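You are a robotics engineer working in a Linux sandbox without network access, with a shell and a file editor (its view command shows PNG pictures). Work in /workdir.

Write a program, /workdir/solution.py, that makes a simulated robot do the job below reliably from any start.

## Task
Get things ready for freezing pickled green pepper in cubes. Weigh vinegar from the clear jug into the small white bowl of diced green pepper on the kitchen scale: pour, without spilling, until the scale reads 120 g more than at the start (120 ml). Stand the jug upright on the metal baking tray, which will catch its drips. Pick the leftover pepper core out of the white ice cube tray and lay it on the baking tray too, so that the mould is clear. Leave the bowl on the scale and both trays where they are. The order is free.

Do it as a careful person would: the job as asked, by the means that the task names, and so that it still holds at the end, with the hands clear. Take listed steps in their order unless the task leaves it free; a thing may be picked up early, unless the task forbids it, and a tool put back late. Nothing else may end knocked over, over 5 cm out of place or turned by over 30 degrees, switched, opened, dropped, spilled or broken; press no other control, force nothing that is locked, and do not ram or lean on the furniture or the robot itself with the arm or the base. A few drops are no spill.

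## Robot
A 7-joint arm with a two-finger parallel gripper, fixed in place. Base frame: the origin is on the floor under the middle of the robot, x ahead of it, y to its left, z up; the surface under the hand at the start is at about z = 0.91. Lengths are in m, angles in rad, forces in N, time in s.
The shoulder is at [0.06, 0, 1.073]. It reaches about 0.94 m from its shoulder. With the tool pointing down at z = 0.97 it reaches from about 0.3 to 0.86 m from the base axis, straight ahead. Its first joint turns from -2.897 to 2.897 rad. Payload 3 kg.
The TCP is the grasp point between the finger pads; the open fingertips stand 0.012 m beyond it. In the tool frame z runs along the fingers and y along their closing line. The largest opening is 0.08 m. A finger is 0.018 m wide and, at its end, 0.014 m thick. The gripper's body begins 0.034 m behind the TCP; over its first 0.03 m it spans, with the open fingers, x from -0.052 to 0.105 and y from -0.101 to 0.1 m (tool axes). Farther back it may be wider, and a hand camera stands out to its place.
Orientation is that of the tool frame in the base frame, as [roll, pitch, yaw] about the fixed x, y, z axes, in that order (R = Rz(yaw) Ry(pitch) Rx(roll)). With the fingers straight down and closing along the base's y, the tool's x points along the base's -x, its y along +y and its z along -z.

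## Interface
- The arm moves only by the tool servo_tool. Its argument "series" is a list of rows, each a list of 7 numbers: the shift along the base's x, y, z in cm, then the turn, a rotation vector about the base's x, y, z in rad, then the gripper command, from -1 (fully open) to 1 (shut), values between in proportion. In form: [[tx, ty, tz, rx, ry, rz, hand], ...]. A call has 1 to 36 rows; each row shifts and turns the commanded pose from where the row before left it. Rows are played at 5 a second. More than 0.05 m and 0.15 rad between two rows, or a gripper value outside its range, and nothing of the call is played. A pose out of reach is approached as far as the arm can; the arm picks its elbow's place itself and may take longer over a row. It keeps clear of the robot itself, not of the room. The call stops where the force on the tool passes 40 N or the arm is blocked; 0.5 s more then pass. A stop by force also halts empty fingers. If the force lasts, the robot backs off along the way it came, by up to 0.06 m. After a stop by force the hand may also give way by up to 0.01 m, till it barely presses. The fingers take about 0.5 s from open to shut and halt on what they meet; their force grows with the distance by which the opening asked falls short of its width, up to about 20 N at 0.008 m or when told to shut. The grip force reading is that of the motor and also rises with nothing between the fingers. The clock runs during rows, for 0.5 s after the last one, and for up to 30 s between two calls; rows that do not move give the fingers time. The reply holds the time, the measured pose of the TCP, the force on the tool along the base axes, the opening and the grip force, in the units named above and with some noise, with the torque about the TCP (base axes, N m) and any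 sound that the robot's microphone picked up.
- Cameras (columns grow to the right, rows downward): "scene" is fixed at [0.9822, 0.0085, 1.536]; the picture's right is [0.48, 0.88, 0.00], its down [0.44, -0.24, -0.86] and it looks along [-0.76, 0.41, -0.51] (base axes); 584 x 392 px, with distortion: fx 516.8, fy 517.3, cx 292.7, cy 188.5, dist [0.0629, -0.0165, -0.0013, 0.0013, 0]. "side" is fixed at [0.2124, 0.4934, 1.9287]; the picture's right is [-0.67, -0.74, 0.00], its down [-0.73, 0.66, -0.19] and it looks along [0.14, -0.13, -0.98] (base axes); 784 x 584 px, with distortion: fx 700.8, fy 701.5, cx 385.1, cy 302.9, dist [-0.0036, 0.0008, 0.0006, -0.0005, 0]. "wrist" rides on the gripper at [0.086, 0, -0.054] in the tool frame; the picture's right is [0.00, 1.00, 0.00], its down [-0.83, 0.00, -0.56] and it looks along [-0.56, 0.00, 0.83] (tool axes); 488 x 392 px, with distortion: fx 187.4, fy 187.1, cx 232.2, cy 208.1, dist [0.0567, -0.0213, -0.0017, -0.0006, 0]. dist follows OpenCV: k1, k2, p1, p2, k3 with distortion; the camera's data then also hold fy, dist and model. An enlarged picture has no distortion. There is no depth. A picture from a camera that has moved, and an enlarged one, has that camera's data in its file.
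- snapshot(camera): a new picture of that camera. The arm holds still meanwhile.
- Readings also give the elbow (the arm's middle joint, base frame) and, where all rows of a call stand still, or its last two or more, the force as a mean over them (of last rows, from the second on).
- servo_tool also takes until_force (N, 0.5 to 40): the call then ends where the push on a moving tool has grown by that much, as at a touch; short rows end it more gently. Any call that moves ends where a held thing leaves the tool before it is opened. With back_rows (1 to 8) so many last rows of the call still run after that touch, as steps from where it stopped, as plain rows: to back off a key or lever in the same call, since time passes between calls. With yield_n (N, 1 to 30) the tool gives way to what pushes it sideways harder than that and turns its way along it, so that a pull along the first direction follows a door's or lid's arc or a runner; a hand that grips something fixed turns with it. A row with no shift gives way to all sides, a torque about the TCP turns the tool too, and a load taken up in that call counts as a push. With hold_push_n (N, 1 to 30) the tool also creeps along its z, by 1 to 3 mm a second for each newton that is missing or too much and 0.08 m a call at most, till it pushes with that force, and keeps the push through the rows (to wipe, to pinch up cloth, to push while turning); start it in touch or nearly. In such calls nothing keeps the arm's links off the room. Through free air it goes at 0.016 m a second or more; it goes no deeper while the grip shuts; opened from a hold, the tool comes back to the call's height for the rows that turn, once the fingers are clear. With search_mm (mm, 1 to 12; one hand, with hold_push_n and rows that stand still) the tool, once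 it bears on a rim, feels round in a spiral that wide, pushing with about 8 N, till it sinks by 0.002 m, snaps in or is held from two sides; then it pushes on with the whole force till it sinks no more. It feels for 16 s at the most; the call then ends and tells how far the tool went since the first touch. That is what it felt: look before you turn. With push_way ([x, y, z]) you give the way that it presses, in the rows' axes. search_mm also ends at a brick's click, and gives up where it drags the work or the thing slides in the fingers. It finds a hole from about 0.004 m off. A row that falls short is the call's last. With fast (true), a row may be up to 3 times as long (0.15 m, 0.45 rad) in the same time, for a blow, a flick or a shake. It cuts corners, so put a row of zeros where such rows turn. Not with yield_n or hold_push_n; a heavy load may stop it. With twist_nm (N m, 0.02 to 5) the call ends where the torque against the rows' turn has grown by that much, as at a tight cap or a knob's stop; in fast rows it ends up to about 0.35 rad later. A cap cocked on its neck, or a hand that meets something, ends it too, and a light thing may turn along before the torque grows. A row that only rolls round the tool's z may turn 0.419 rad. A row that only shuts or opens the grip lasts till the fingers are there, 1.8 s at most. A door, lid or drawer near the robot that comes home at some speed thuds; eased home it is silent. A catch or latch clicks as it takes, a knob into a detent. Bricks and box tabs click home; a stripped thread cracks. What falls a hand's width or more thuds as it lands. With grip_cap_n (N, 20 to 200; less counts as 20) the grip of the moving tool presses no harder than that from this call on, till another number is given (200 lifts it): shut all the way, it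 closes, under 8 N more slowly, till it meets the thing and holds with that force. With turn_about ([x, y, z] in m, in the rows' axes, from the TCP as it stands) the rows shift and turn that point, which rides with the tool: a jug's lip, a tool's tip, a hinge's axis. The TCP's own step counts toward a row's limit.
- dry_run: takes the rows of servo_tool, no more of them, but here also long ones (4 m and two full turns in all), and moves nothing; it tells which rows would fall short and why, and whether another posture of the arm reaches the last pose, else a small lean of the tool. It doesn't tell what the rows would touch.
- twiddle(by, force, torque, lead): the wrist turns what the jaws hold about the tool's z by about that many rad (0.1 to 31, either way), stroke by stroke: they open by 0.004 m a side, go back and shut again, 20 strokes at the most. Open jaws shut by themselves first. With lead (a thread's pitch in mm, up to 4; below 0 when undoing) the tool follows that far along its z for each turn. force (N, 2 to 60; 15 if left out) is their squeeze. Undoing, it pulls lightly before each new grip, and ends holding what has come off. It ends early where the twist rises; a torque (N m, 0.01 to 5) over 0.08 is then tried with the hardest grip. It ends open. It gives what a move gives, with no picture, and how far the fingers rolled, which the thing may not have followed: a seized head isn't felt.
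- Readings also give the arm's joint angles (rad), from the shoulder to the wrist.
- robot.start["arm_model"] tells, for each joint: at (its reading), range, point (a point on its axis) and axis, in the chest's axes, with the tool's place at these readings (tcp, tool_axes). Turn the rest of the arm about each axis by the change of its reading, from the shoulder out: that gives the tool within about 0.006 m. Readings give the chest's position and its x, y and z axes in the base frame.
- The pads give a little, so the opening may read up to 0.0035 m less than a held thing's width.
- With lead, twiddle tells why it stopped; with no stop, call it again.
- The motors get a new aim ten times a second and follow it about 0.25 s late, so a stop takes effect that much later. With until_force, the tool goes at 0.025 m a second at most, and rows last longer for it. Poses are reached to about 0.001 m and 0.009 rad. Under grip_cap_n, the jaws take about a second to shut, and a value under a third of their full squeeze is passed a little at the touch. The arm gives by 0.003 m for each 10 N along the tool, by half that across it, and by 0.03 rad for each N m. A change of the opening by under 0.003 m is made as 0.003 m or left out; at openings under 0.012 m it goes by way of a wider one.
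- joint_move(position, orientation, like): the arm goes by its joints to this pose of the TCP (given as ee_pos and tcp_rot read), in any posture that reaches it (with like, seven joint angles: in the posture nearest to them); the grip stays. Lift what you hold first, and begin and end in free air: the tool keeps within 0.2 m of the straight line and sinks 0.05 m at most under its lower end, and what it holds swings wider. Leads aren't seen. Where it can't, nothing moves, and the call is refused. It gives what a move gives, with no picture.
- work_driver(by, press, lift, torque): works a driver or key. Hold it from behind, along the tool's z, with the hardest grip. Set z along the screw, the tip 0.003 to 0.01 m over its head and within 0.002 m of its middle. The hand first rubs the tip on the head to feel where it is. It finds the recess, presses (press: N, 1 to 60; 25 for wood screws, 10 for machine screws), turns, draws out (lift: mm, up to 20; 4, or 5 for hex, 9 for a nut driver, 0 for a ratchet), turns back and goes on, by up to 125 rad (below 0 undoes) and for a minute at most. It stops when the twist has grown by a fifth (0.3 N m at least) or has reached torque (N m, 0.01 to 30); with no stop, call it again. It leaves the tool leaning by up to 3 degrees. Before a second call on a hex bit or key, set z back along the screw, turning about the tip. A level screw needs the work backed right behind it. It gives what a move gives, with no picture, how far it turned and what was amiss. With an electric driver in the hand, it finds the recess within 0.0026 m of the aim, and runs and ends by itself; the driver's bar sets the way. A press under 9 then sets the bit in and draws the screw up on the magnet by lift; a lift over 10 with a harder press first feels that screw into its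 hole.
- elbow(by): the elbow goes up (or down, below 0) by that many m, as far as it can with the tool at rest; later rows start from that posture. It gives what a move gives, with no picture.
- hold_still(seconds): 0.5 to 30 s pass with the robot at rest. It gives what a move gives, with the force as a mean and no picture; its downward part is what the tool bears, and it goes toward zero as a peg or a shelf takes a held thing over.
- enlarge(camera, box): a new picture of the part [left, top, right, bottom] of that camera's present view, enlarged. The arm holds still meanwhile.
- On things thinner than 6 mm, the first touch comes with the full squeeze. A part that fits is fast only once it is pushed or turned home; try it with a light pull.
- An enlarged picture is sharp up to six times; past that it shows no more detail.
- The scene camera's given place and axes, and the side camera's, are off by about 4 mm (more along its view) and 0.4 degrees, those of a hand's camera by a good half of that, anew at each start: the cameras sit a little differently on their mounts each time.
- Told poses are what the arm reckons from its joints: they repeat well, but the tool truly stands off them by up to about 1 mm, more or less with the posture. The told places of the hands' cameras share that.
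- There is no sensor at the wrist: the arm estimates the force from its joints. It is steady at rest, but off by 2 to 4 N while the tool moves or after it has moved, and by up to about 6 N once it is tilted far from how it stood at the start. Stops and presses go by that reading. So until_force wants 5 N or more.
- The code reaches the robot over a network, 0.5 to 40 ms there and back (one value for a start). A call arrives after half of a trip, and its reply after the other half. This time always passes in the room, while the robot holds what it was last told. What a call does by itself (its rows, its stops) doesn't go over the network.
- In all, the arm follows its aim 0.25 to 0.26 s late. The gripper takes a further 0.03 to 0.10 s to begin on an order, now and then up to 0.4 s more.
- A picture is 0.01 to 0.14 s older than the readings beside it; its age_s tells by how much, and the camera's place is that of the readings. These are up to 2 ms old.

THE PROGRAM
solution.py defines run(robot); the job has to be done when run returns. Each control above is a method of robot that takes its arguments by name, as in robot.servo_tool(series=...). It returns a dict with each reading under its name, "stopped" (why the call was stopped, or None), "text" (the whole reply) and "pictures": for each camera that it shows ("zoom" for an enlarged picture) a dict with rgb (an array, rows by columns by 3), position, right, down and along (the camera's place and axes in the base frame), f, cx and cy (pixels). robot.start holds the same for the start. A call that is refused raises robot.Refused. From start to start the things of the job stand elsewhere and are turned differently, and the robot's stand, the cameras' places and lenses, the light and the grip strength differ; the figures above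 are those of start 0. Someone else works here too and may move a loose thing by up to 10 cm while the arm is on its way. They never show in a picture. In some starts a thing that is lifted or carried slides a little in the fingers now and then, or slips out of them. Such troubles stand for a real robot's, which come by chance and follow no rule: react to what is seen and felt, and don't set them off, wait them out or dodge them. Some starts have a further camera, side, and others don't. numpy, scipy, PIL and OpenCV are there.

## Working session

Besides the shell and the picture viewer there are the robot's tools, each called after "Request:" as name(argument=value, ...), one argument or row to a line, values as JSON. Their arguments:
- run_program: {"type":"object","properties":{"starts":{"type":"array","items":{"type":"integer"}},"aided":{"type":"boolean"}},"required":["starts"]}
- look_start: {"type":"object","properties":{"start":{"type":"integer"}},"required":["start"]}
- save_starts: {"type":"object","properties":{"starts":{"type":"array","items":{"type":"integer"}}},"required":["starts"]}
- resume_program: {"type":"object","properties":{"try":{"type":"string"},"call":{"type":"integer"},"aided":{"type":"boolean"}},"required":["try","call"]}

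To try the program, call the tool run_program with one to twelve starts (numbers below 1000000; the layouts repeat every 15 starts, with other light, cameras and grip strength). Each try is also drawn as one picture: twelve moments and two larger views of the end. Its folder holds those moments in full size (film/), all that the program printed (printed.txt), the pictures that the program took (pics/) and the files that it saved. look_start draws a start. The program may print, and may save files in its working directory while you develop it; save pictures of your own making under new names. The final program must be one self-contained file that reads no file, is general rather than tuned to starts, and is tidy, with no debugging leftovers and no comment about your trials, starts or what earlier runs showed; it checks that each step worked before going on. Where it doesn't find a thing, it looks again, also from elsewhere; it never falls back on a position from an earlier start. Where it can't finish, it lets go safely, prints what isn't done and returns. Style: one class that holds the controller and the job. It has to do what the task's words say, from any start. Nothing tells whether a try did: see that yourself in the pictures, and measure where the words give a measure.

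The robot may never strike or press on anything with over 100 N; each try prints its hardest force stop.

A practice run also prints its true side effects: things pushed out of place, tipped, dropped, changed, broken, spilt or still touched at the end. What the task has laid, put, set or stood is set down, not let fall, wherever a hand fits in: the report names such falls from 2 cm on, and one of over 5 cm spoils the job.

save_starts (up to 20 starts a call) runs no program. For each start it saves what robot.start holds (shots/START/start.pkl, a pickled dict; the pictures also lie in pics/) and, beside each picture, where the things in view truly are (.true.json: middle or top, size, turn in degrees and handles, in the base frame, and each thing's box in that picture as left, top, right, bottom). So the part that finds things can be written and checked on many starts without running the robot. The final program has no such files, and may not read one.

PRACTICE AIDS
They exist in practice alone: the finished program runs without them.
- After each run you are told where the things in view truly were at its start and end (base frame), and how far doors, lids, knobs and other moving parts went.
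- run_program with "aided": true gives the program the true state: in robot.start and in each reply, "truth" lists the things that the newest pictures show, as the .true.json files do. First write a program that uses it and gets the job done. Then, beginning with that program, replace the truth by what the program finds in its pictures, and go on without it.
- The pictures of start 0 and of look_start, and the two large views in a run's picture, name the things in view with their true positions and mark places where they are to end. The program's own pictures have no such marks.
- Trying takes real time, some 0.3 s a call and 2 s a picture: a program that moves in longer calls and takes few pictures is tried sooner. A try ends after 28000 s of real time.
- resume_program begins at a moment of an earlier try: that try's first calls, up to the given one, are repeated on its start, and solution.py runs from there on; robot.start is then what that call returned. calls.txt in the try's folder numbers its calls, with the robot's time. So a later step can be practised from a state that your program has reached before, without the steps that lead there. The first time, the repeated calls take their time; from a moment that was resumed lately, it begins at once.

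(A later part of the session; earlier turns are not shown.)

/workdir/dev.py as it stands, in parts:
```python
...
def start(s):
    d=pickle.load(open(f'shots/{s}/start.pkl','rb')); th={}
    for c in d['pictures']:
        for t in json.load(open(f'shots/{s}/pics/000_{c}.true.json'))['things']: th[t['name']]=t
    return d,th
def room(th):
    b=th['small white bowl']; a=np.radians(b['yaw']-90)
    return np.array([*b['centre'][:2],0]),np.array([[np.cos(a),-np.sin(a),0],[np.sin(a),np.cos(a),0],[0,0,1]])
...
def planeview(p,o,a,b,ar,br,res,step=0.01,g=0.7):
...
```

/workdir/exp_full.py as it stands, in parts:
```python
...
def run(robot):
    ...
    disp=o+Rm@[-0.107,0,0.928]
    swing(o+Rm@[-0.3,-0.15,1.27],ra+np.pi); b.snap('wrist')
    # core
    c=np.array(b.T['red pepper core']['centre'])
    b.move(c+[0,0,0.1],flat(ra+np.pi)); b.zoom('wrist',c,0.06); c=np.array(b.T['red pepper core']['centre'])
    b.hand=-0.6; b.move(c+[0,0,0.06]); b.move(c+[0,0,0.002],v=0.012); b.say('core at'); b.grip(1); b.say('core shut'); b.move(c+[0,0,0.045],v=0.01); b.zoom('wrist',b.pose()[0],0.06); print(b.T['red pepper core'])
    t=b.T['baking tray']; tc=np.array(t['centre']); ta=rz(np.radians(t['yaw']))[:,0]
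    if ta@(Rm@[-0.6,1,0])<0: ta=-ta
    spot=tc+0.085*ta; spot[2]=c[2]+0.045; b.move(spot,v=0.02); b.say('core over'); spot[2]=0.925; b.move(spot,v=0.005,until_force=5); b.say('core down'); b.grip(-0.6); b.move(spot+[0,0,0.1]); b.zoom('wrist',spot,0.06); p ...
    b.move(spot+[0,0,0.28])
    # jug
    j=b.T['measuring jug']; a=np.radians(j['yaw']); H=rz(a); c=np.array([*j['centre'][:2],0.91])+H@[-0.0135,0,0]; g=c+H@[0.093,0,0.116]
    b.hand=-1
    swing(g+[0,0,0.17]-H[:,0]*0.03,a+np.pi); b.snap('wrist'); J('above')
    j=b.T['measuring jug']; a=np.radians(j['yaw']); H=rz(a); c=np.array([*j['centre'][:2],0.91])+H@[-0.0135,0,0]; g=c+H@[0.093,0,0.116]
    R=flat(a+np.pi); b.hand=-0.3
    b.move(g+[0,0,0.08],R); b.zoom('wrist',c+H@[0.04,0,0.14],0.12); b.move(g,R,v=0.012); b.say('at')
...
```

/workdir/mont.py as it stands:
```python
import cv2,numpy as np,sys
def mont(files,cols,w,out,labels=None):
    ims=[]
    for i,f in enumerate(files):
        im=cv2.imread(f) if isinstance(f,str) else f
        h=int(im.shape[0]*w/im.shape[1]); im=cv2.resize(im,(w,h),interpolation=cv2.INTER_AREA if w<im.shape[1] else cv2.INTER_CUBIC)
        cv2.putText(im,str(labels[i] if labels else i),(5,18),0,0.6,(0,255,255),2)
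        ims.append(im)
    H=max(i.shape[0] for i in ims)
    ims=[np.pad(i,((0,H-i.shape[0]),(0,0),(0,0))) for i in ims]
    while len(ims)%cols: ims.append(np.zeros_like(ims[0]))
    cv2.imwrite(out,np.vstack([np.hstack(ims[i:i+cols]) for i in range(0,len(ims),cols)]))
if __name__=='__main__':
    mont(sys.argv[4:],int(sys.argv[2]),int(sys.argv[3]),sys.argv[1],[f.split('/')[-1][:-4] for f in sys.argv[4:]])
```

View /workdir/v/m.png

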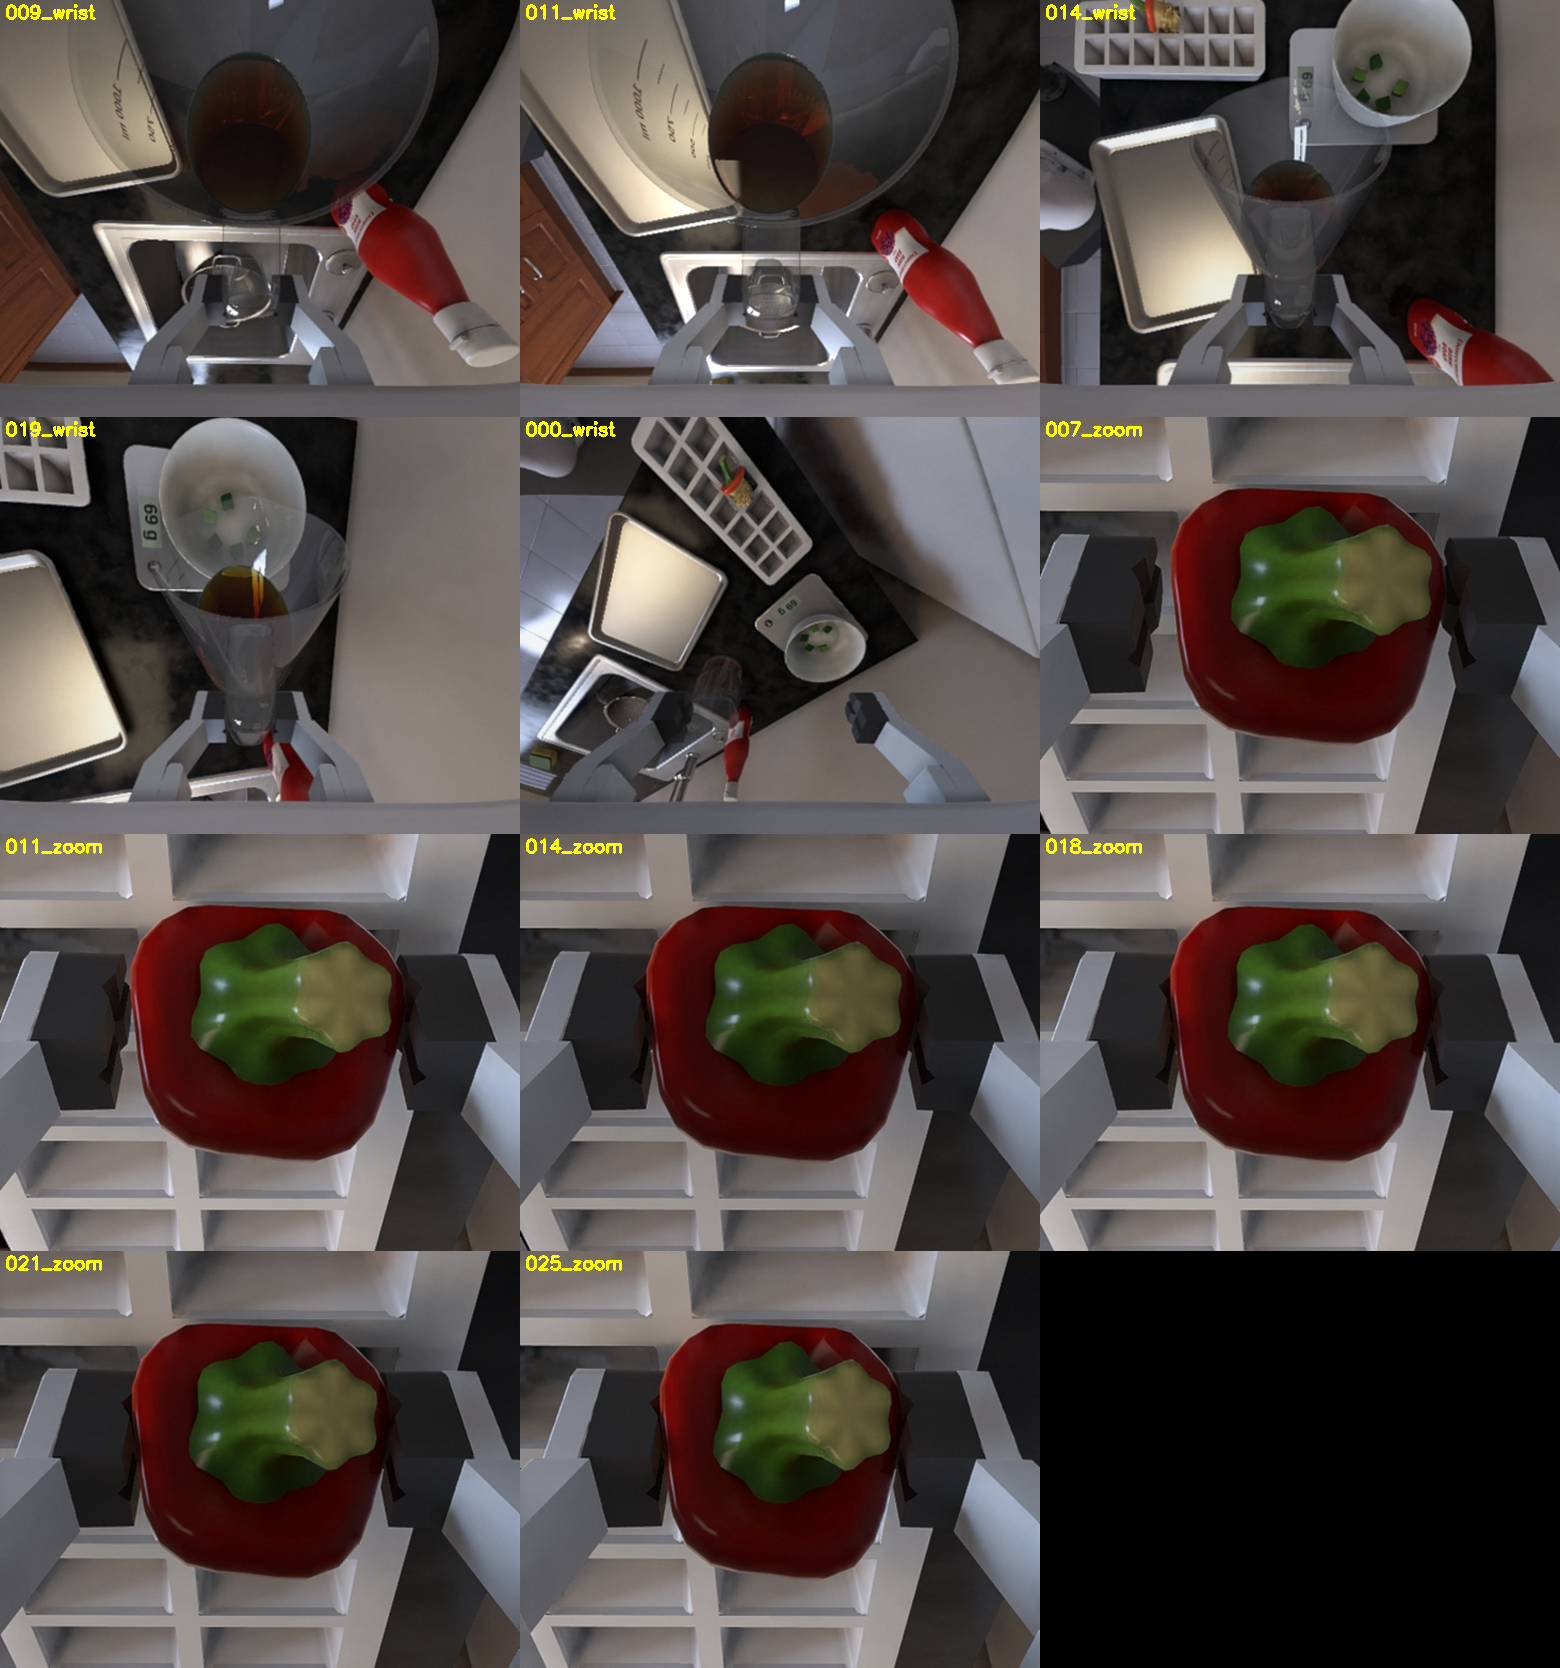

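```bash
cd /workdir; df -h . | tail -1; nproc; cat > glyphs.py <<'E'
from dev import *
L=pickle.load(open('runs/011_start1/log.pkl','rb'))
vals=[69]*6+[76,81,86,105,115,122,132,139,139,144,148,153,154,157,160,161,164,166,171,193,198,198,198,198,201,202,206,208,215,219,222,234,241,247,252,255,255,263,267,288,295,298,316,321]
res=0.0001; out=[]
for (t,c,e,z,disp,ra),val in zip(L,vals):
    R=np.array([[np.cos(ra),-np.sin(ra),0],[np.sin(ra),np.cos(ra),0],[0,0,1]])
    z={k:(np.array(v) if isinstance(v,list) else v) for k,v in z.items()}
    im=planeview(z,disp,-R[:,1],R[:,0],(-.04,.04),(-.022,.022),res,step=0,g=1).mean(-1)
    bg=np.percentile(im[130:320,200:600],80); ink=((im<0.55*bg)&(im>8)).astype(np.uint8); ink[:100]=0; ink[345:]=0
    ink=cv2.morphologyEx(ink,cv2.MORPH_OPEN,np.ones((5,5)))
    n,lab,st,_=cv2.connectedComponentsWithStats(ink); st=sorted([s for s in st[1:] if s[4]>2000],key=lambda s:s[0])
    out.append((val,im,bg,st))
    if len(out)%4==1: print(val,[list(map(int,s[:4])) for s in st])
pickle.dump(out,open('/tmp/gl.pkl','wb'))
E
python3 glyphs.py
```

```text
/dev/vda        252G  1.8G   80G   3% /
2
69 [[167, 124, 104, 152], [287, 125, 103, 152], [468, 160, 109, 161]]
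69 [[168, 120, 104, 152], [287, 121, 104, 152], [468, 157, 108, 160]]
86 [[165, 120, 106, 152], [286, 121, 103, 152], [466, 156, 109, 161]]
132 [[132, 128, 91, 138], [235, 128, 98, 140], [347, 128, 96, 139], [515, 162, 101, 148]]
148 [[137, 127, 89, 138], [235, 128, 107, 138], [349, 128, 98, 141], [518, 161, 100, 149]]
160 [[136, 127, 88, 138], [238, 127, 96, 141], [348, 128, 95, 141], [516, 161, 100, 149]]
171 [[149, 128, 77, 137], [241, 128, 94, 138], [355, 130, 93, 137], [518, 162, 100, 148]]
198 [[130, 127, 92, 138], [235, 127, 97, 141], [345, 128, 98, 140], [514, 161, 100, 148]]
206 [[146, 124, 77, 138], [240, 125, 95, 140], [350, 126, 96, 140], [518, 159, 100, 148]]
222 [[154, 124, 67, 113], [238, 125, 97, 139], [349, 126, 96, 139], [517, 159, 101, 148]]
252 [[152, 123, 71, 139], [238, 125, 99, 139], [349, 125, 96, 139], [517, 158, 101, 148]]
267 [[170, 125, 54, 99], [242, 126, 96, 140], [354, 127, 94, 138], [520, 160, 100, 148]]
316 [[173, 122, 50, 141], [244, 125, 93, 137], [349, 125, 96, 140], [517, 158, 100, 148]]
```

```bash
cd /workdir; cat > glyphs2.py <<'E'
import pickle,numpy as np,cv2
out=pickle.load(open('/tmp/gl.pkl','rb')); acc={}
for val,im,bg,st in out:
    s=str(val); P=111 if len(s)==3 else 120; g=st[-1]; gx=g[0]+g[2]/2; gy=g[1]+g[3]/2
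    ink=np.clip((bg-im)/(bg-np.percentile(im[150:300,300:600],5)),0,1).astype(np.float32)
    # centres: g at (gx,gy); digit k from the right at gx-(1.52+k)P, gy-.333P
    for k,ch in list(enumerate(s[::-1]))[:2]+[(None,'g')]:
        cx,cy=(gx,gy) if k is None else (gx-(1.52+k)*P,gy-0.333*P)
        c=cv2.getRectSubPix(ink,(P,int(1.5*P)),(cx,cy)); acc.setdefault(ch,[]).append(cv2.resize(c,(8,12),interpolation=cv2.INTER_AREA))
print({k:len(v) for k,v in acc.items()})
lv='.-+#'
for r in range(12): print(' '.join(''.join(lv[int(round(x*3))] for x in np.mean(acc[ch],0)[r]) for ch in '0123456789g'))
E
python3 glyphs2.py
```

```text
{'9': 16, '6': 17, 'g': 50, '7': 5, '1': 10, '8': 11, '5': 12, '0': 6, '2': 8, '3': 7, '4': 8}
...--... ...--... ...--... ...--... ....---. .------. ...--... .------. ...--... ...--... ..---.--
.-###+-. ..+##-.. .-####-. .+####-. ...-##+. .######. .-+###-. +######- .+####-. .-###+-. .+###+#+
.##-+#+. .+###-.. -##++##. -##++##. ...+##+. -##----. .+#++##. -++++##- -##--##- -##-+#+. -#+..##+
-#+..+#- -+-+#-.. -+-..##- -+-..##- ..-#+#+. -#+..... -#+..--. ....-#+. -#+..+#- +#+..##- +#-..-#+
-#+..+#- ...+#-.. ....-##. ....-##. .-#+-#+. -#++++-. -#+-+-.. ....+#-. -##--##. +#-..+#- +#-..-#+
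+#-..+#- ...+#-.. ...-+#+. ..-##+-. .+#.-#+. -######. +#####+. ...-#+.. .-####-. -#+.-##- +#-..+#+
+#-..+#- ...+#-.. ..-##+.. ..-++#+. -#-.-#+. ---..+#- +#+..##- ...##... -##--#+. .+#####- -#+..##+
-#+..+#- ...+#-.. .-##-... .....+#- ##+++#++ .....+#+ -#+..+#- ..-#+... +#-..+#- ..---+#- .+###+#-
-#+..##. ...+#-.. .##-.... +#-..+#- ++++###+ -+-..+#- -#+..+#- ..+#-... +#-..+#- ---..##. ..--.-#-
.+#++#+. .++##++- +##++++- -##++##. ....-#-. -##++##. .+#++##. ..##.... -##--##. -##++#+. -++..+#-
..+##+.. -+++###- ++#####- .-+##+-. ....-#-. .-+##+-. ..+##+-. ..++.... .-###+-. .-###+.. .+####+.
........ ........ ........ ........ ........ ........ ........ ........ ........ ........ ...--...
```

```bash
cd /workdir; python3 - <<'E'
from dev import *
for s in range(30):
    d,th=start(s); o,R=room(th)
    print(s,np.round((np.array(d['ee_pos'])-o)@R,2),d['tcp_rot'],d['joint angles'][6], end=' | ' if s%2==0 else '\n')
print(d['arm_model']['range']); print({k:(v if k!='rgb' else 0) for k,v in d['pictures']['wrist'].items()}); print(th['red pepper core'],th['measuring jug'],th.get('tray'),th.get('freezer door'))
E
cat runs/008_start1/printed.txt | cut -c1-200
```

```text
0 [-0.41 -0.43  1.29] [3.141, 0.0, 3.141] 0.12 | 1 [-0.2   0.04  1.26] [3.141, 0.0, -3.142] 1.18
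2 [-0.24 -0.14  1.27] [-3.141, 0.0, 3.14] 0.897 | 3 [-0.3   0.02  1.28] [3.14, 0.0, -3.141] 1.283
4 [-0.3   0.01  1.24] [-3.141, 0.0, 3.14] 1.173 | 5 [-0.38 -0.42  1.23] [-3.141, 0.0, -3.142] 0.056
6 [-0.3  -0.1   1.23] [3.141, 0.0, -3.142] 1.107 | 7 [-0.3  -0.32  1.28] [3.141, 0.0, -3.142] 0.471
8 [-0.41  0.13  1.3 ] [-3.14, 0.0, 3.14] 1.389 | 9 [-0.27 -0.02  1.28] [3.142, -0.002, 3.14] -0.548
10 [-0.27 -0.17  1.3 ] [-3.141, -0.002, 3.141] -0.115 | 11 [-0.24 -0.03  1.26] [-3.14, 0.0, -3.14] 0.293
12 [-0.29 -0.3   1.29] [-3.141, 0.0, 3.142] 0.471 | 13 [-0.39  0.15  1.25] [-3.141, 0.0, -3.142] 1.37
14 [-0.3   0.07  1.33] [-3.141, 0.0, 3.14] 1.566 | 15 [-0.51  0.07  1.25] [3.14, 0.002, -3.14] 1.389
16 [-0.17 -0.13  1.3 ] [3.14, 0.0, 3.14] 0.826 | 17 [-0.24 -0.18  1.28] [3.142, 0.002, -3.141] 0.829
18 [-0.29 -0.27  1.24] [-3.142, 0.0, 3.142] 0.623 | 19 [-0.23 -0.23  1.3 ] [-3.14, 0.0, -3.14] 0.6
20 [-0.37  0.13  1.31] [-3.142, 0.0, 3.142] 1.419 | 21 [-0.27 -0.49  1.26] [-3.14, 0.002, -3.141] 0.133
22 [-0.35  0.1   1.23] [3.141, 0.0, -3.141] 1.429 | 23 [-0.39 -0.29  1.29] [3.141, 0.0, -3.14] 0.157
24 [-0.27 -0.33  1.28] [3.141, 0.0, -3.142] -1.307 | 25 [-0.31 -0.26  1.29] [-3.142, -0.002, -3.14] -0.379
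26 [-0.35  0.13  1.3 ] [-3.141, 0.0, 3.141] 0.738 | 27 [-0.51 -0.4   1.27] [-3.142, 0.0, 3.14] -0.021
28 [-0.18 -0.1   1.24] [-3.142, 0.0, -3.141] 0.782 | 29 [-0.36 -0.25  1.26] [3.141, 0.0, 3.141] 0.986
[[-2.86234, 2.86234], [-1.72788, 1.72788], [-2.86234, 2.86234], [0.10472, 3.03687], [-2.86234, 2.86234], [-0.57596, 3.12414], [-3.64774, 2.07694]]
{'position': array([0.2529, 0.4235, 1.3124]), 'right': array([7.0e-04, 1.0e+00, 1.1e-03]), 'down': array([ 0.8256, -0.0013,  0.5642]), 'along': array([ 5.642e-01,  5.000e-04, -8.256e-01]), 'f': 187.4, 'cx': 232.2, 'cy': 208.1, 'fy': 187.1, 'dist': array([ 0.0567, -0.0213, -0.0017, -0.0006,  0.    ]), 'model': 'radial', 'age_s': 0.036, 'rgb': 0}
{'name': 'red pepper core', 'centre': [0.012, 0.469, 0.958], 'size': [0.059, 0.042, 0.035], 'yaw': -95.0, 'tilt': 21, 'foot_top_z': [0.931, 0.985], 'box': [450, 388, 495, 424]} {'name': 'measuring jug', 'centre': [0.277, 0.71, 0.982], 'size': [0.173, 0.12, 0.145], 'yaw': 80.0, 'tilt': 0, 'foot_top_z': [0.91, 1.055], 'handles': [[0.291, 0.79, 0.99]], 'box': [115, 310, 250, 424]} {'name': 'tray', 'top': [0.3, 0.458, 0.914], 'size': [0.265, 0.175], 'yaw': -180.0} None
core at t 5.3 p [0.1477, 0.4133, 0.9599] F [0.5, -0.5, -0.8] M [0.15, -0.01, 0.09] w 0.0641 g 0.0 q [1.328, -0.201, 0.035, 2.615, 0.01, 0.73, 0.567]
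0.047 0.0472 0.1 ['elbow: [0.062, 0.018, 1.3991]', "joints allow a turn about the tool's z of: [1.571, -4.363]"]
     0.0472 0.1
0.0435 0.0439 0.1 ['elbow: [0.062, 0.018, 1.3991]', "joints allow a turn about the tool's z of: [1.571, -4.363]"]
     0.0439 0.1
0.04 0.0407 3.0 ['elbow: [0.062, 0.018, 1.3991]', "joints allow a turn about the tool's z of: [1.571, -4.363]"]
     0.0407 2.8
0.0365 0.0389 13.1 ['elbow: [0.062, 0.018, 1.3991]', "joints allow a turn about the tool's z of: [1.571, -4.363]"]
     0.0389 12.7
0.033 0.0382 20.9 ['elbow: [0.062, 0.018, 1.3991]', "joints allow a turn about the tool's z of: [1.571, -4.363]"]
     0.0382 21.3
0.0295 0.0356 24.5 ['elbow: [0.062, 0.018, 1.3991]', "joints allow a turn about the tool's z of: [1.571, -4.363]"]
     0.0356 24.3
['stopped', 'text', 'clock', 'ee_pos', 'tcp_rot', 'force', 'mean force', 'moment', 'width', 'gripper_force', 'joint angles', 'elbow', 'chest position', 'chest axes', 'truth', 'pictures']
{'stopped': None, 'text': 'every row is in reach', 'every row is in reach': '', 'truth': [{'name': 'measuring jug', 'centre': [0.552, 0.332, 0.982], 'size': [0.173, 0.12, 0.145], 'yaw': -43.0, 'tilt':
```

```bash
cd /workdir; cat > sol.py <<'E'
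"""Weighs vinegar into the bowl on the scale, and moves the pepper core and the jug to the baking tray.

Places on the counter are complex numbers x + iy, and headings are complex numbers of length 1.
The hand frame is the tool frame turned over, so that its z points up when the fingers point down.
"""
import cv2
import numpy as np
from scipy import fft, ndimage
from scipy.spatial.transform import Rotation

AMOUNT = 120
COUNTER = 0.91
TRAVEL = COUNTER + 0.32
FLIP = np.diag([1.0, -1.0, -1.0])
UP = np.array([0.0, 0.0, 1.0])

# Heights above the counter.
TRAY_FLOOR, SCALE_TOP, MOULD_TOP, BOWL_RIM = 0.004, 0.018, 0.032, 0.084
# The display's place on the scale, whose x points away from the reader.
DISPLAY = -0.085
# Points of the jug, from the middle of its base, with x toward the spout.
HANDLE = np.array([-0.093, 0.0, 0.116])
LIP = np.array([0.073, 0.0, 0.143])
TOE = np.array([0.051, 0.0, 0.0])

FONT = """
...--... ...--... ...--... ...--... ....---. .------. ...--... .------. ...--... ...--... ..---.--
.-###+-. ..+##-.. .-####-. .+####-. ...-##+. .######. .-+###-. +######- .+####-. .-###+-. .+###+#+
.##-+#+. .+###-.. -##++##. -##++##. ...+##+. -##----. .+#++##. -++++##- -##--##- -##-+#+. -#+..##+
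-#+..+#- -+-+#-.. -+-..##- -+-..##- ..-#+#+. -#+..... -#+..--. ....-#+. -#+..+#- +#+..##- +#-..-#+
-#+..+#- ...+#-.. ....-##. ....-##. .-#+-#+. -#++++-. -#+-+-.. ....+#-. -##--##. +#-..+#- +#-..-#+
+#-..+#- ...+#-.. ...-+#+. ..-##+-. .+#.-#+. -######. +#####+. ...-#+.. .-####-. -#+.-##- +#-..+#+
+#-..+#- ...+#-.. ..-##+.. ..-++#+. -#-.-#+. ---..+#- +#+..##- ...##... -##--#+. .+#####- -#+..##+
-#+..+#- ...+#-.. .-##-... .....+#- ##+++#++ .....+#+ -#+..+#- ..-#+... +#-..+#- ..---+#- .+###+#-
-#+..##. ...+#-.. .##-.... +#-..+#- ++++###+ -+-..+#- -#+..+#- ..+#-... +#-..+#- ---..##. ..--.-#-
.+#++#+. .++##++- +##++++- -##++##. ....-#-. -##++##. .+#++##. ..##.... -##--##. -##++#+. -++..+#-
..+##+.. -+++###- ++#####- .-+##+-. ....-#-. .-+##+-. ..+##+-. ..++.... .-###+-. .-###+.. .+####+.
........ ........ ........ ........ ........ ........ ........ ........ ........ ........ ...--...
"""
GLYPHS = [
    cv2.resize(np.float32([[".-+#".index(mark) for mark in row] for row in FONT.split()[k::11]]),
               (24, 36), interpolation=cv2.INTER_CUBIC)
    for k in range(11)
]


def point(place, height):
    """The point that stands so high over a place on the counter."""
    return np.stack(np.broadcast_arrays(np.real(place), np.imag(place), COUNTER + height), -1)


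def plan(vector):
    """A point or direction as seen from above."""
    return vector[..., 0] + 1j * vector[..., 1]


def unit(direction):
    return direction / np.abs(direction)


def frame(heading=1, pitch=0.0, roll=0.0):
    """Axes whose x points along the heading and dips by the pitch (degrees)."""
    return Rotation.from_euler("ZXY", [np.degrees(np.angle(heading)), roll, pitch], degrees=True).as_matrix()


def project(picture, points):
    offset = points - picture["position"]
    depth = np.maximum(offset @ picture["along"], 1e-3)
    x, y = offset @ picture["right"] / depth, offset @ picture["down"] / depth
    k1, k2, p1, p2, _ = picture.get("dist", np.zeros(5))
    r = np.minimum(x * x + y * y, 2.8)
    gain = 1 + k1 * r + k2 * r * r
    x, y = x * gain + 2 * p1 * x * y + p2 * (r + 2 * x * x), y * gain + p1 * (r + 2 * y * y) + 2 * p2 * x * y
    return np.stack([picture["cx"] + picture["f"] * x, picture["cy"] + picture.get("fy", picture["f"]) * y], -1)


def square(centre, half, step, heading=1):
    """The places of a square grid, by rows and columns."""
    ticks = np.arange(-round(half / step), round(half / step) + 1) * step
    return centre + heading * (ticks[None] + 1j * ticks[:, None])


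def top_view(picture, places, height):
    """The picture laid on a level grid, and which cells of the grid it shows."""
    points = point(places, height)
    pixels = project(picture, points).astype(np.float32)
    rows, columns = picture["rgb"].shape[:2]
    seen = (pixels > 1).all(-1) & (pixels < [columns - 2, rows - 2]).all(-1)
    seen &= (points - picture["position"]) @ picture["along"] > 0.01
    cell = abs(places[0, 1] - places[0, 0]) * picture["f"] / np.linalg.norm(points.mean((0, 1)) - picture["position"])
    smooth = cv2.GaussianBlur(picture["rgb"].astype(np.float32), (0, 0), max(0.3, 0.4 * cell))
    return cv2.remap(smooth, pixels[..., 0], pixels[..., 1], cv2.INTER_LINEAR, borderMode=cv2.BORDER_REPLICATE), seen

#PERCEPTION


class Job:
    """The arm's controller and the steps of the job."""

    def __init__(self, robot):
        self.robot = robot
        self.state = robot.start
        self.cameras = dict(robot.start["pictures"])
        self.shoulder = plan(np.array(robot.start["chest position"])) + 0.06
        self.wrist_range = robot.start["arm_model"]["range"][6]
        self.opening = 0.08
        self.places = {}
        self.facing = 1
        self.bottle = None
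        self.hold = None
        self.first_reading = None

    # Moving

    def pose(self):
        return np.array(self.state["ee_pos"]), Rotation.from_euler("xyz", self.state["tcp_rot"]).as_matrix() @ FLIP

    def row(self, shift=(0, 0, 0), turn=(0, 0, 0)):
        return [*(100 * float(x) for x in shift), *(float(x) for x in turn), float(1 - self.opening / 0.04)]

    def play(self, rows, **options):
        """Plays the rows; tells whether they ran to their end."""
        for first in range(0, len(rows), 36):
            self.state = self.robot.servo_tool(series=rows[first:first + 36], **options)
            if self.state["stopped"]:
                return False
        return True

    def steps(self, shift, turn, speed, spin):
        count = int(max(np.linalg.norm(shift) / speed, np.linalg.norm(turn) / spin) / 0.2) + 1
        return [self.row(shift / count, turn / count)] * count

    def move(self, position=None, axes=None, speed=0.2, spin=0.6, **options):
        """Goes straight to a pose, at no more than the given m and rad a second."""
        start, start_axes = self.pose()
        shift = np.zeros(3) if position is None else position - start
        turn = np.zeros(3) if axes is None else Rotation.from_matrix(axes @ start_axes.T).as_rotvec()
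        return self.play(self.steps(shift, turn, speed, spin), **options)

    def wrist_angle(self, place, heading):
        """About where the last joint stands when the upright hand is at this place and heading."""
        middle = np.mean(self.wrist_range)
        return middle + np.angle(-(place - self.shoulder) / heading * np.exp(-1j * middle))

    def swing_angle(self, place, heading):
        """The turn about the vertical that leads to the heading without running the last joint into its stop."""
        start, axes = self.pose()
        bearing = np.angle((place - self.shoulder) / (plan(start) - self.shoulder))
        rough = self.state["joint angles"][6] - self.wrist_angle(place, heading) + bearing
        return rough + np.angle(heading / plan(axes[:, 0]) * np.exp(-1j * rough))

    def swing(self, position, heading, speed=0.2, spin=0.6):
        turn = UP * self.swing_angle(plan(position), heading)
        return self.play(self.steps(position - self.pose()[0], turn, speed, spin))

    def rise(self):
        """Brings the empty hand up to travelling height, fingers down."""
        position, axes = self.pose()
        if position[2] < TRAVEL - 0.005:
            position[2] = TRAVEL
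            self.move(position)
        if axes[2, 2] < 0.999:
            self.move(position, frame(plan(axes[:, 0])))

    def travel(self, place, heading, height=TRAVEL - COUNTER):
        """Takes the empty hand to above a place. It turns over the open counter, away from the walls."""
        self.rise()
        hub = self.sheltered(place)
        if abs(self.swing_angle(place, heading)) > 0.1:
            here = self.sheltered(plan(self.pose()[0]))
            self.move(point(here, height))
            self.swing(point(hub, height), heading)
        if not self.move(point(place, height), frame(heading)):
            raise RuntimeError(f"the arm was stopped: {self.state['stopped']}")

    def sheltered(self, place):
        """The nearest place at which the hand can turn without reaching out past the scale's far sides."""
        local = (place - self.places["scale"][0]) / self.facing
        return self.places["scale"][0] + self.facing * complex(min(local.real, -0.02), min(local.imag, 0.0))

    def set_opening(self, opening, **options):
        self.opening = opening
        self.play([self.row()] * 2, **options)

    def has_room(self, place, heading):
        """Whether the upright hand can work low at this place: joints, wall and bottle."""
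        low, high = self.wrist_range
        if not low + 0.25 < self.wrist_angle(place, heading) < high - 0.25:
            return False
        corners = place + heading * np.array([-0.052 - 0.1j, -0.052 + 0.1j, 0.12 - 0.05j, 0.12 + 0.05j, 0.105 - 0.1j, 0.105 + 0.1j])
        if ((corners - self.places["scale"][0]) / self.facing).real.max() > 0.135:
            return False
        if self.bottle is None:
            return True
        local = (self.bottle - place) / heading
        return np.hypot(max(-0.052 - local.real, local.real - 0.12, 0), max(abs(local.imag) - 0.1, 0)) > 0.042

    def reaches(self, place, heading, heights):
        """Whether the upright hand gets to each of these heights over the place."""
        shifts = np.diff([self.pose()[0], *(point(place, height) for height in heights)], axis=0)
        rows = [self.row(shifts[0], UP * self.swing_angle(place, heading)), *map(self.row, shifts[1:])]
        return self.robot.dry_run(series=rows)["text"].startswith("every row is in reach")

    # Looking

    def snapshot(self, camera):
        self.cameras[camera] = self.robot.snapshot(camera=camera)["pictures"][camera]
        return self.cameras[camera]

    def enlarge(self, camera, points):
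        """An enlarged picture that spans the points, or the whole view where they are out of it."""
        view = dict(self.cameras[camera])
        if camera == "wrist":
            position, axes = self.pose()
            view.update(position=position + axes @ [0.086, 0, 0.054], right=-axes[:, 1],
                        down=axes @ [-0.826, 0, 0.564], along=axes @ [-0.564, 0, -0.826])
        pixels = project(view, points).reshape(-1, 2)
        size = view["rgb"].shape[1::-1]
        low, high = np.clip(pixels.min(0), 0, size), np.clip(pixels.max(0), 0, size)
        if (high - low).min() < 12:
            return self.snapshot(camera)
        return self.robot.enlarge(camera=camera, box=[int(x) for x in (*low, *high)])["pictures"]["zoom"]

    def close_up(self, camera, place, height, radius):
        return self.enlarge(camera, point(place + radius * np.exp(1j * np.arange(0, 6.2, 0.39)), height))

#FINDERS

    def read_digits(self, picture):
        """The number of grams on the display, or None."""
        centre = self.places["scale"][0] + self.facing * DISPLAY
        for count, pitch in ((3, 0.0111), (2, 0.012), (1, 0.012)):
            view, _ = top_view(picture, square(centre, 0.052, pitch / 24, -1j * self.facing), SCALE_TOP)
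            ink = -cv2.GaussianBlur(view.mean(-1)[::-1], (0, 0), 0.8)
            fits = np.array([cv2.matchTemplate(ink, glyph, cv2.TM_CCOEFF_NORMED) for glyph in GLYPHS])
            unit_fit = fits[10].copy()
            middle = len(ink) // 2
            unit_fit[:, :middle - 12] = 0
            row, column = np.unravel_index(unit_fit.argmax(), unit_fit.shape)
            lefts = column - 36 - 24 * np.arange(count + 1)
            if unit_fit.max() < 0.7 or row < 11 or lefts[-2] < 3:
                continue
            cells = [fits[:10, row - 11:row - 4, max(left - 3, 0):max(left + 4, 1)].max((1, 2)) for left in lefts]
            if min(cell.max() for cell in cells[:-1]) > 0.75 and cells[-1].max() < 0.6:
                return sum(int(cell.argmax()) * 10 ** k for k, cell in enumerate(cells[:-1]))
        return None

    def read_scale(self, low=0, high=9999):
        """What the scale reads, from the first camera that shows a number in the expected range, or None."""
        centre = self.places["scale"][0] + self.facing * DISPLAY
        for camera in sorted(self.cameras, key=lambda name: name != "wrist"):
            grams = self.read_digits(self.close_up(camera, centre, SCALE_TOP, 0.05))
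            if grams is not None and low <= grams <= high:
                return grams
        return None

    def survey(self):
        """Finds the things, first roughly and then from over the counter."""
        pictures = list(self.cameras.values())
        for name in ("scale", "mould", "tray"):
            self.places[name] = self.find(name, pictures, self.shoulder, 0.9)
        self.facing = self.places["scale"][1]
        middle = (2 * self.places["tray"][0] + self.places["mould"][0] + self.places["scale"][0]) / 4
        self.travel(middle - 0.03 * self.facing - 0.04j * self.facing, -self.facing, 0.39)
        pictures = [self.snapshot("wrist"), self.snapshot("scene")]
        self.bottle = self.find_bottle(pictures)
        self.places["jug"] = self.find("jug", pictures, middle, 0.5)
        for name in ("scale", "mould", "tray", "jug"):
            self.update(name)
        self.facing = self.places["scale"][1]
        self.places["bowl"] = self.places["scale"]
        self.update("bowl")

    def update(self, name, reach=0.13):
        """Looks closely at a thing where it was last seen; tells whether it is still thereabouts."""
        place, _ = self.places[name]
        height, radius = {"scale": (0.03, 0.16), "bowl": (0.084, 0.12), "mould": (0.03, 0.16), "tray": (0.02, 0.2), "jug": (0.14, 0.16)}[name]
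        found = self.find(name, [self.close_up("wrist", place, height, radius)], place, reach)
        if found:
            self.places[name] = found
        return bool(found)

    # The core

    def tray_end(self, away_from):
        """The tray's middle and the heading along it that leads away from a place."""
        middle, heading = self.places["tray"]
        return middle, heading * np.sign(((middle - away_from) / heading).real)

    def pick_core(self):
        place = self.places["mould"][0]
        self.opening = 0.08
        self.travel(self.sheltered(place), -self.facing, 0.3)
        self.update("mould")
        place, height, axis = self.find_core(self.close_up("wrist", place, MOULD_TOP, 0.2))
        for _ in range(4):
            heading = axis * np.sign((axis / -self.facing).real)
            self.move(point(place, height + 0.075), frame(heading))
            last = place
            place, height, axis = self.find_core(self.close_up("wrist", place, height, 0.06))
            if abs(place - last) < 0.01:
                break
        self.opening = 0.064
        self.move(point(place, height + 0.045), frame(heading))
        self.move(point(place, height + 0.002), speed=0.06, until_force=10)
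        self.opening = 0.053
        while self.state["gripper_force"] < 7 and self.opening > 0.02:
            self.set_opening(self.opening - 0.0033)
        self.move(point(place, MOULD_TOP + 0.06), speed=0.05)
        self.note("core lifted")

    def lay_core(self):
        self.update("tray")
        middle, along = self.tray_end(self.places["jug"][0] + 0.2 * (self.facing - 1j * self.facing))
        spot = middle + 0.088 * along
        heading = 1j * along * np.sign((1j * along / (-self.facing + 0.6j * self.facing)).real)
        self.move(point(spot, MOULD_TOP + 0.06), speed=0.1)
        self.swing(point(spot, MOULD_TOP + 0.06), heading)
        self.note("core over tray")
        self.move(point(spot, TRAY_FLOOR + 0.04), speed=0.08)
        self.move(point(spot, TRAY_FLOOR + 0.014), speed=0.02, until_force=5)
        self.note("core down")
        self.set_opening(0.064)
        self.move(point(spot, 0.1), speed=0.1)
        self.rise()
        self.places["core"] = self.find_core(self.close_up("wrist", spot, TRAY_FLOOR, 0.15))

    # The jug

    def handle_place(self, jug):
        return jug[0] + jug[1] * HANDLE[0]

    def can_grip(self, jug):
        place = self.handle_place(jug)
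        return self.has_room(place, jug[1]) and self.reaches(place, jug[1], (0.26, HANDLE[2]))

    def look_at_jug(self):
        self.opening = 0.08
        self.travel(self.sheltered(self.places["jug"][0] - 0.02 * self.facing), -self.facing)
        self.update("jug")

    def turn_jug(self):
        """Takes the jug by its rim and stands it with the handle where the hand can get at it."""
        place, spout = self.places["jug"]
        goal = self.staging_place() + 0.05j * self.facing + 0.04 * self.facing
        choices = []
        for bearing in np.radians([-130, -110, -90, -70, -50, 50, 70, 90, 110, 130]):
            outward = spout * np.exp(1j * bearing)
            for heading in (1j * outward, -1j * outward):
                for turn in np.radians(np.arange(-180, 181, 15)):
                    spin = np.exp(1j * turn)
                    ends = (place + 0.057 * outward, heading), (goal + 0.057 * outward * spin, heading * spin)
                    roll = self.wrist_angle(*ends[1]) - self.wrist_angle(*ends[0])
                    if abs(roll + turn) < 1 and all(self.has_room(*end) for end in ends) and self.has_room(goal + spout * spin * HANDLE[0] * 1.2, spout * spin):
                        cost = abs(np.angle(spout * spin / (1j * self.facing * np.exp(-0.6j)))) + 0.3 * abs(turn) + 5 * abs(ends[0][0] - self.shoulder)
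                        choices.append((cost, ends, spout * spin))
        for _, (begin, end), new_spout in sorted(choices, key=lambda choice: choice[0]):
            if self.reaches(*begin, (0.26, 0.127)):
                break
        else:
            raise RuntimeError("the jug stands where the hand cannot take it")
        self.opening = 0.036
        self.travel(*begin, 0.26)
        self.move(point(begin[0], 0.18))
        self.update("jug")
        self.move(point(begin[0], 0.127), speed=0.06)
        self.set_opening(0, grip_cap_n=200)
        self.note("rim")
        self.move(point(begin[0], 0.139), speed=0.02)
        self.move(point(goal + begin[0] - place, 0.139), speed=0.06)
        turn = self.swing_angle(*end)
        self.play(self.steps(np.zeros(3), UP * turn, 1, 0.35), turn_about=[float(x) for x in point(goal, 0.139) - self.pose()[0]])
        self.note("rim turned")
        self.move(point(plan(self.pose()[0]), 0.127), speed=0.02)
        self.set_opening(0.036)
        self.places["jug"] = goal, new_spout
        self.rise()

    def staging_place(self):
        return self.places["bowl"][0] + self.facing * (-0.13 - 0.24j)

    def grip_jug(self):
        self.look_at_jug()
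        if not self.can_grip(self.places["jug"]):
            self.turn_jug()
            self.look_at_jug()
        self.opening = 0.052
        for height in (0.26, 0.18):
            jug = self.places["jug"]
            if height > 0.2:
                self.travel(self.handle_place(jug), jug[1], height)
            else:
                self.move(point(self.handle_place(jug), height), frame(jug[1]))
            self.update("jug")
        jug = self.places["jug"]
        self.move(point(self.handle_place(jug), 0.165), frame(jug[1]))
        self.move(point(self.handle_place(jug), HANDLE[2]), speed=0.06)
        self.set_opening(0, grip_cap_n=20)
        self.note("jug gripped")
        self.hold = np.zeros(3)

    def jug_tilt(self):
        axes = self.pose()[1] @ frame(pitch=self.hold[0])
        return np.degrees(np.arctan2(-axes[2, 0], axes[2, 2]))

    def jug_offset(self, local, axes):
        """From the TCP to a point of the held jug, with the hand's axes as given."""
        pitch, ahead, above = self.hold
        return axes @ ([ahead, 0, above] + frame(pitch=pitch) @ (local - HANDLE))

    def lift_jug(self):
        position, axes = self.pose()
        self.move(position + axes @ [0.02, 0, 0.025], speed=0.015)
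        self.move(position + axes @ [0.02, 0, 0.11], speed=0.015)
        self.measure_hold()
        stage = point(self.staging_place(), 0.235)
        self.move(stage, speed=0.05)
        self.swing(stage, 1j * self.facing, 0.05, 0.3)
        self.measure_hold()
        self.move(stage, frame(1j * self.facing, -32), spin=0.12)
        self.measure_hold()
        self.set_opening(0, grip_cap_n=200)

    def pouring_pose(self, tilt):
        heading = 1j * self.facing
        axes = frame(heading, tilt - self.hold[0], -10)
        lip = point(self.places["bowl"][0] - 0.015 * heading, BOWL_RIM + 0.02 + 0.045 / np.tan(np.radians(tilt)))
        return lip - self.jug_offset(LIP, axes), axes

    def tilt_by(self, tilt, change):
        (start, start_axes), (end, end_axes) = self.pouring_pose(tilt), self.pouring_pose(tilt + change)
        turn = Rotation.from_matrix(end_axes @ start_axes.T).as_rotvec()
        self.play(self.steps(end - start, turn, 0.1, 0.3))
        return tilt + change

    def pour(self):
        tilt = 42
        self.update("bowl")
        position, axes = self.pouring_pose(tilt)
        self.move(point(plan(self.pose()[0]), position[2] - COUNTER), axes, 0.05, 0.15)
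        self.move(position, speed=0.05)
        self.measure_hold()
        self.update("bowl")
        self.move(*self.pouring_pose(tilt), 0.05, 0.15)
        goal = self.first_reading + AMOUNT
        grams, clock, flow = self.first_reading, self.state["clock"], 0.0
        while tilt < 95:
            missing = goal - grams
            if missing <= 0.5 + 0.5 * flow:
                break
            wanted = np.clip(missing / 5, 1.0, 7.0)
            tilt = self.tilt_by(tilt, np.clip(0.2 * (wanted - flow) + 0.05 * flow, -1.5, 1.5))
            reading = self.read_scale(grams - 3, grams + 40)
            if reading is None:
                raise RuntimeError("the display cannot be read")
            flow += 0.6 * ((reading - grams) / (self.state["clock"] - clock) - flow)
            grams, clock = reading, self.state["clock"]
            self.note(f"pour {tilt:.1f} {grams} {flow:.1f}", False)
        tilt = self.tilt_by(tilt, -8)
        self.state = self.robot.hold_still(seconds=2)
        self.note(f"poured {self.read_scale()}", False)
        self.tilt_by(tilt, 42 - tilt)

    def stand_jug(self):
        heading = 1j * self.facing
        self.move(point(self.staging_place(), self.pose()[0][2] - COUNTER), speed=0.05)
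        self.update("tray")
        middle, along = self.tray_end(self.places["core"][0])
        spot = middle + 0.05 * along
        axes = frame(heading, 28 - self.hold[0])
        toe = point(spot + TOE[0] * heading, TRAY_FLOOR)
        self.move(None, axes, spin=0.15)
        self.set_opening(0, grip_cap_n=20)
        self.move(toe + 0.055 * UP - self.jug_offset(TOE, axes), speed=0.05)
        self.measure_hold()
        self.update("tray")
        self.move(toe - self.jug_offset(TOE, axes), speed=0.025)
        self.note("toe down")
        arm = HANDLE - TOE
        arc = [frame(heading, tilt) @ arm for tilt in np.linspace(self.jug_tilt(), 0, 25)]
        self.play([self.row(shift) for shift in np.diff(arc, axis=0)])
        self.measure_hold()
        self.set_opening(0.06)
        position, axes = self.pose()
        self.move(position + 0.08 * axes[:, 2], speed=0.08)
        self.hold = None
        self.places["jug"] = spot, heading
        self.rise()

    def note(self, *words):
        pass

    def run(self):
        self.survey()
        self.first_reading = self.read_scale()
        self.note(f"first {self.first_reading}", False)
        self.pick_core()
        self.lay_core()
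        self.grip_jug()
        self.lift_jug()
        self.pour()
        self.stand_jug()
        self.look_at_jug()


def run(robot):
    Job(robot).run()
E
cat > aid.py <<'E'


import pickle, traceback
class Spy:
    def __init__(s,r):
        s.r=r; s.start=r.start; s.T={}; s.n=0; s.take(r.start)
    def take(s,rep):
        for t in rep.get('truth',[]):
            old=s.T.get(t['name'])
            s.T[t['name']]=t
    def __getattr__(s,k):
        f=getattr(s.r,k)
        if not callable(f): return f
        def g(**a):
            rep=f(**a); s.n+=1
            if k!='dry_run':
                s.take(rep)
                known=('clock','ee_pos','tcp_rot','force','moment','width','gripper_force','joint angles','elbow','chest position','chest axes','mean force',"joints allow a turn about the tool's z of")
                x=[l for l in rep['text'].split('\n') if l.split(':')[0] not in known]
                if k in('servo_tool','hold_still') and (x or rep['stopped']): print('  !!',s.n,rep['clock'],rep['stopped'],x,rep['ee_pos'],rep['force'],rep['joint angles'])
            elif not rep['text'].startswith('every'): print('  dry',rep['text'][:300])
            return rep
        return g
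cx=lambda t: complex(*t['centre'][:2]); hd=lambda t: np.exp(1j*np.radians(t['yaw']))
class Aided(Job):
    log=[]
    def keep(s,kind,pics,**k):
        s.log.append(dict(kind=kind,pics=pics,T=dict(s.robot.T),pose=s.pose(),clock=s.state['clock'],n=s.robot.n,hold=s.hold,**k))
    def true(s,name):
        T=s.robot.T; n={'scale':'small white bowl','bowl':'small white bowl','mould':'ice cube tray','tray':'baking tray','jug':'measuring jug'}[name]
        if n not in T:
            for c in s.cameras: s.snapshot(c)
        t=T[n]
        if name=='scale': f=hd(t)*-1j; return cx(t)-0.02*f,f
        if name=='jug': return cx(t)-0.0135*hd(t),-hd(t)
        return cx(t),hd(t)
    def find(s,name,pictures,near,reach):
        r=s.true(name); s.keep('find',pictures,name=name,near=near,reach=reach,true=r)
        if name in s.places and abs(s.places[name][0]-r[0])>0.004 and name!='bowl': print('  MOVED',name,s.state['clock'],np.round(r[0]-s.places[name][0],3),round(np.degrees(np.angle(r[1]/s.places[name][1]))))
        return r
    def find_bottle(s,pictures):
        r=s.true('bowl')[0]+s.facing*(0.08-0.36j); s.keep('bottle',pictures,true=r); return r
    def find_core(s,picture):
        t=s.robot.T['red pepper core']; s.keep('core',[picture]); print('  core',s.state['clock'],t['centre'],t['yaw'],t['tilt']); return cx(t),t['centre'][2]-COUNTER,hd(t)
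    def true_hold(s):
        t=s.robot.T['measuring jug']; p,G=s.pose(); c=G.T@(t['centre']-p); h=G.T@(t['handles'][0]-p)
        d=c-h; pitch=np.degrees(np.arctan2(-d[2],d[0])-np.arctan2(0.0075,0.0805))
        cands=np.arange(-30,110,0.1); e=[abs(np.degrees(np.arccos((G@frame(pitch=a))[2,2].clip(-1,1)))-t['tilt'])+0.3*abs(a-pitch) for a in cands]; pitch=cands[np.argmin(e)]
        sh=c-frame(pitch=pitch)@[0.0795,0,-0.0435]
        return np.array([pitch,sh[0],sh[2]]),sh[1]
    def measure_hold(s):
        pic=s.snapshot('wrist'); s.hold,y=s.true_hold()
        a=np.exp(1j*np.arange(0,6.2,0.2))*0.085+0.005; p,G=s.pose()
        z=s.enlarge('wrist',np.array([p+s.jug_offset(np.array([q.real,q.imag,0.145]),G) for q in a]))
        s.keep('hold',[pic,z],true=s.hold); print('  hold',s.state['clock'],np.round(s.hold,4),round(y,4),'tilt',s.robot.T['measuring jug']['tilt'],'w',s.state['width'],'q',s.state['joint angles'])
    def read_digits(s,picture):
        r=Job.read_digits(s,picture)
        if r is None: print('  unread',s.robot.n)
        return r
    def note(s,m,full=True):
        l=s.state; print(m,l['clock'],*(['p',l['ee_pos'],'F',l['force'],'w',l['width'],'g',l['gripper_force'],'q',l['joint angles']] if full else []))
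def run(robot):
    j=Aided(Spy(robot))
    try: j.run()
    except Exception: print(traceback.format_exc())
    pickle.dump(j.log,open('log.pkl','wb'))
E
cat sol.py aid.py > solution.py
cat > t_ocr.py <<'E'
from dev import *
import sol
L=pickle.load(open('runs/011_start1/log.pkl','rb'))
j=sol.Job.__new__(sol.Job); out=[]
for (t,c,e,z,disp,ra) in L:
    j.facing=np.exp(1j*ra); j.places={'scale':(complex(*disp[:2])+0.085*j.facing,j.facing)}
    out.append(j.read_digits(z))
print(out)
E
python3 t_ocr.py
```

```text
[69, 69, 69, 69, 69, 69, 76, 81, 86, 105, 115, 122, 132, 139, 139, 144, 148, 153, 154, 157, 160, 161, 164, 166, 171, 193, 198, 198, 198, 198, 201, 202, 206, 208, 215, 219, 222, 234, 241, 247, 252, 255, 55, 63, None, None, 95, 98, 16, 21]
```

Request:
run_program(
  starts=[0,14],
  aided=true,
)

```text
start 0: the program ran to its end; ended at 0 s after 3 calls; force stops 0; side effects: none; picture: runs/012_start0/film.png
truly, at the start (base frame, m): measuring jug middle [0.576, 0.4, 0.982], turned -140.0 degrees; small white bowl middle [0.422, 0.653, 0.961], turned 135.0 degrees; tray top [0.315, 0.27, 0.914], turned 39.0 degrees; red pepper core middle [0.148, 0.489, 0.958], turned -140.0 degrees; baking tray middle [0.315, 0.27, 0.919], turned 39.0 degrees
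truly, at the end (base frame, m): measuring jug middle [0.576, 0.4, 0.982], turned -140.0 degrees; small white bowl middle [0.422, 0.653, 0.961], turned 135.0 degrees; tray top [0.315, 0.27, 0.914], turned 39.0 degrees; red pepper core middle [0.148, 0.489, 0.958], turned -140.0 degrees; baking tray middle [0.315, 0.27, 0.919], turned 39.0 degrees
Traceback (most recent call last):
  File "solution.py", line 571, in run
    try: j.run()
         ~~~~~^^
  File "solution.py", line 494, in run
    self.survey()
    ~~~~~~~~~~~^^
  File "solution.py", line 261, in survey
    self.places[name] = self.find(name, pictures, self.shoulder, 0.9)
                        ~~~~~~~~~^^^^^^^^^^^^^^^^^^^^^^^^^^^^^^^^^^^^
  File "solution.py", line 545, in find
    r=s.true(name); s.keep('find',pictures,name=name,near=near,reach=reach,true=r)
  File "solution.py", line 540, in true
    t=T[n]
      ~^^^
KeyError: 'ice cube tray'

start 14: the program ran to its end; ended at 0 s after 3 calls; force stops 0; side effects: none; picture: runs/012_start14/film.png
truly, at the start (base frame, m): measuring jug middle [0.278, 0.71, 0.982], turned 80.0 degrees; small white bowl middle [0.09, 0.778, 0.961], turned 180.0 degrees; tray top [0.3, 0.458, 0.914], turned 180.0 degrees; red pepper core middle [0.012, 0.469, 0.958], turned -95.0 degrees; ice cube tray middle [0.03, 0.478, 0.926], turned -90.0 degrees
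truly, at the end (base frame, m): measuring jug middle [0.278, 0.71, 0.982], turned 80.0 degrees; small white bowl middle [0.09, 0.778, 0.961], turned 180.0 degrees; tray top [0.3, 0.458, 0.914], turned 180.0 degrees; red pepper core middle [0.012, 0.469, 0.958], turned -95.0 degrees; ice cube tray middle [0.03, 0.478, 0.926], turned -90.0 degrees
Traceback (most recent call last):
  File "solution.py", line 571, in run
    try: j.run()
         ~~~~~^^
  File "solution.py", line 494, in run
    self.survey()
    ~~~~~~~~~~~^^
  File "solution.py", line 261, in survey
    self.places[name] = self.find(name, pictures, self.shoulder, 0.9)
                        ~~~~~~~~~^^^^^^^^^^^^^^^^^^^^^^^^^^^^^^^^^^^^
  File "solution.py", line 545, in find
    r=s.true(name); s.keep('find',pictures,name=name,near=near,reach=reach,true=r)
  File "solution.py", line 540, in true
    t=T[n]
      ~^^^
KeyError: 'baking tray'
```

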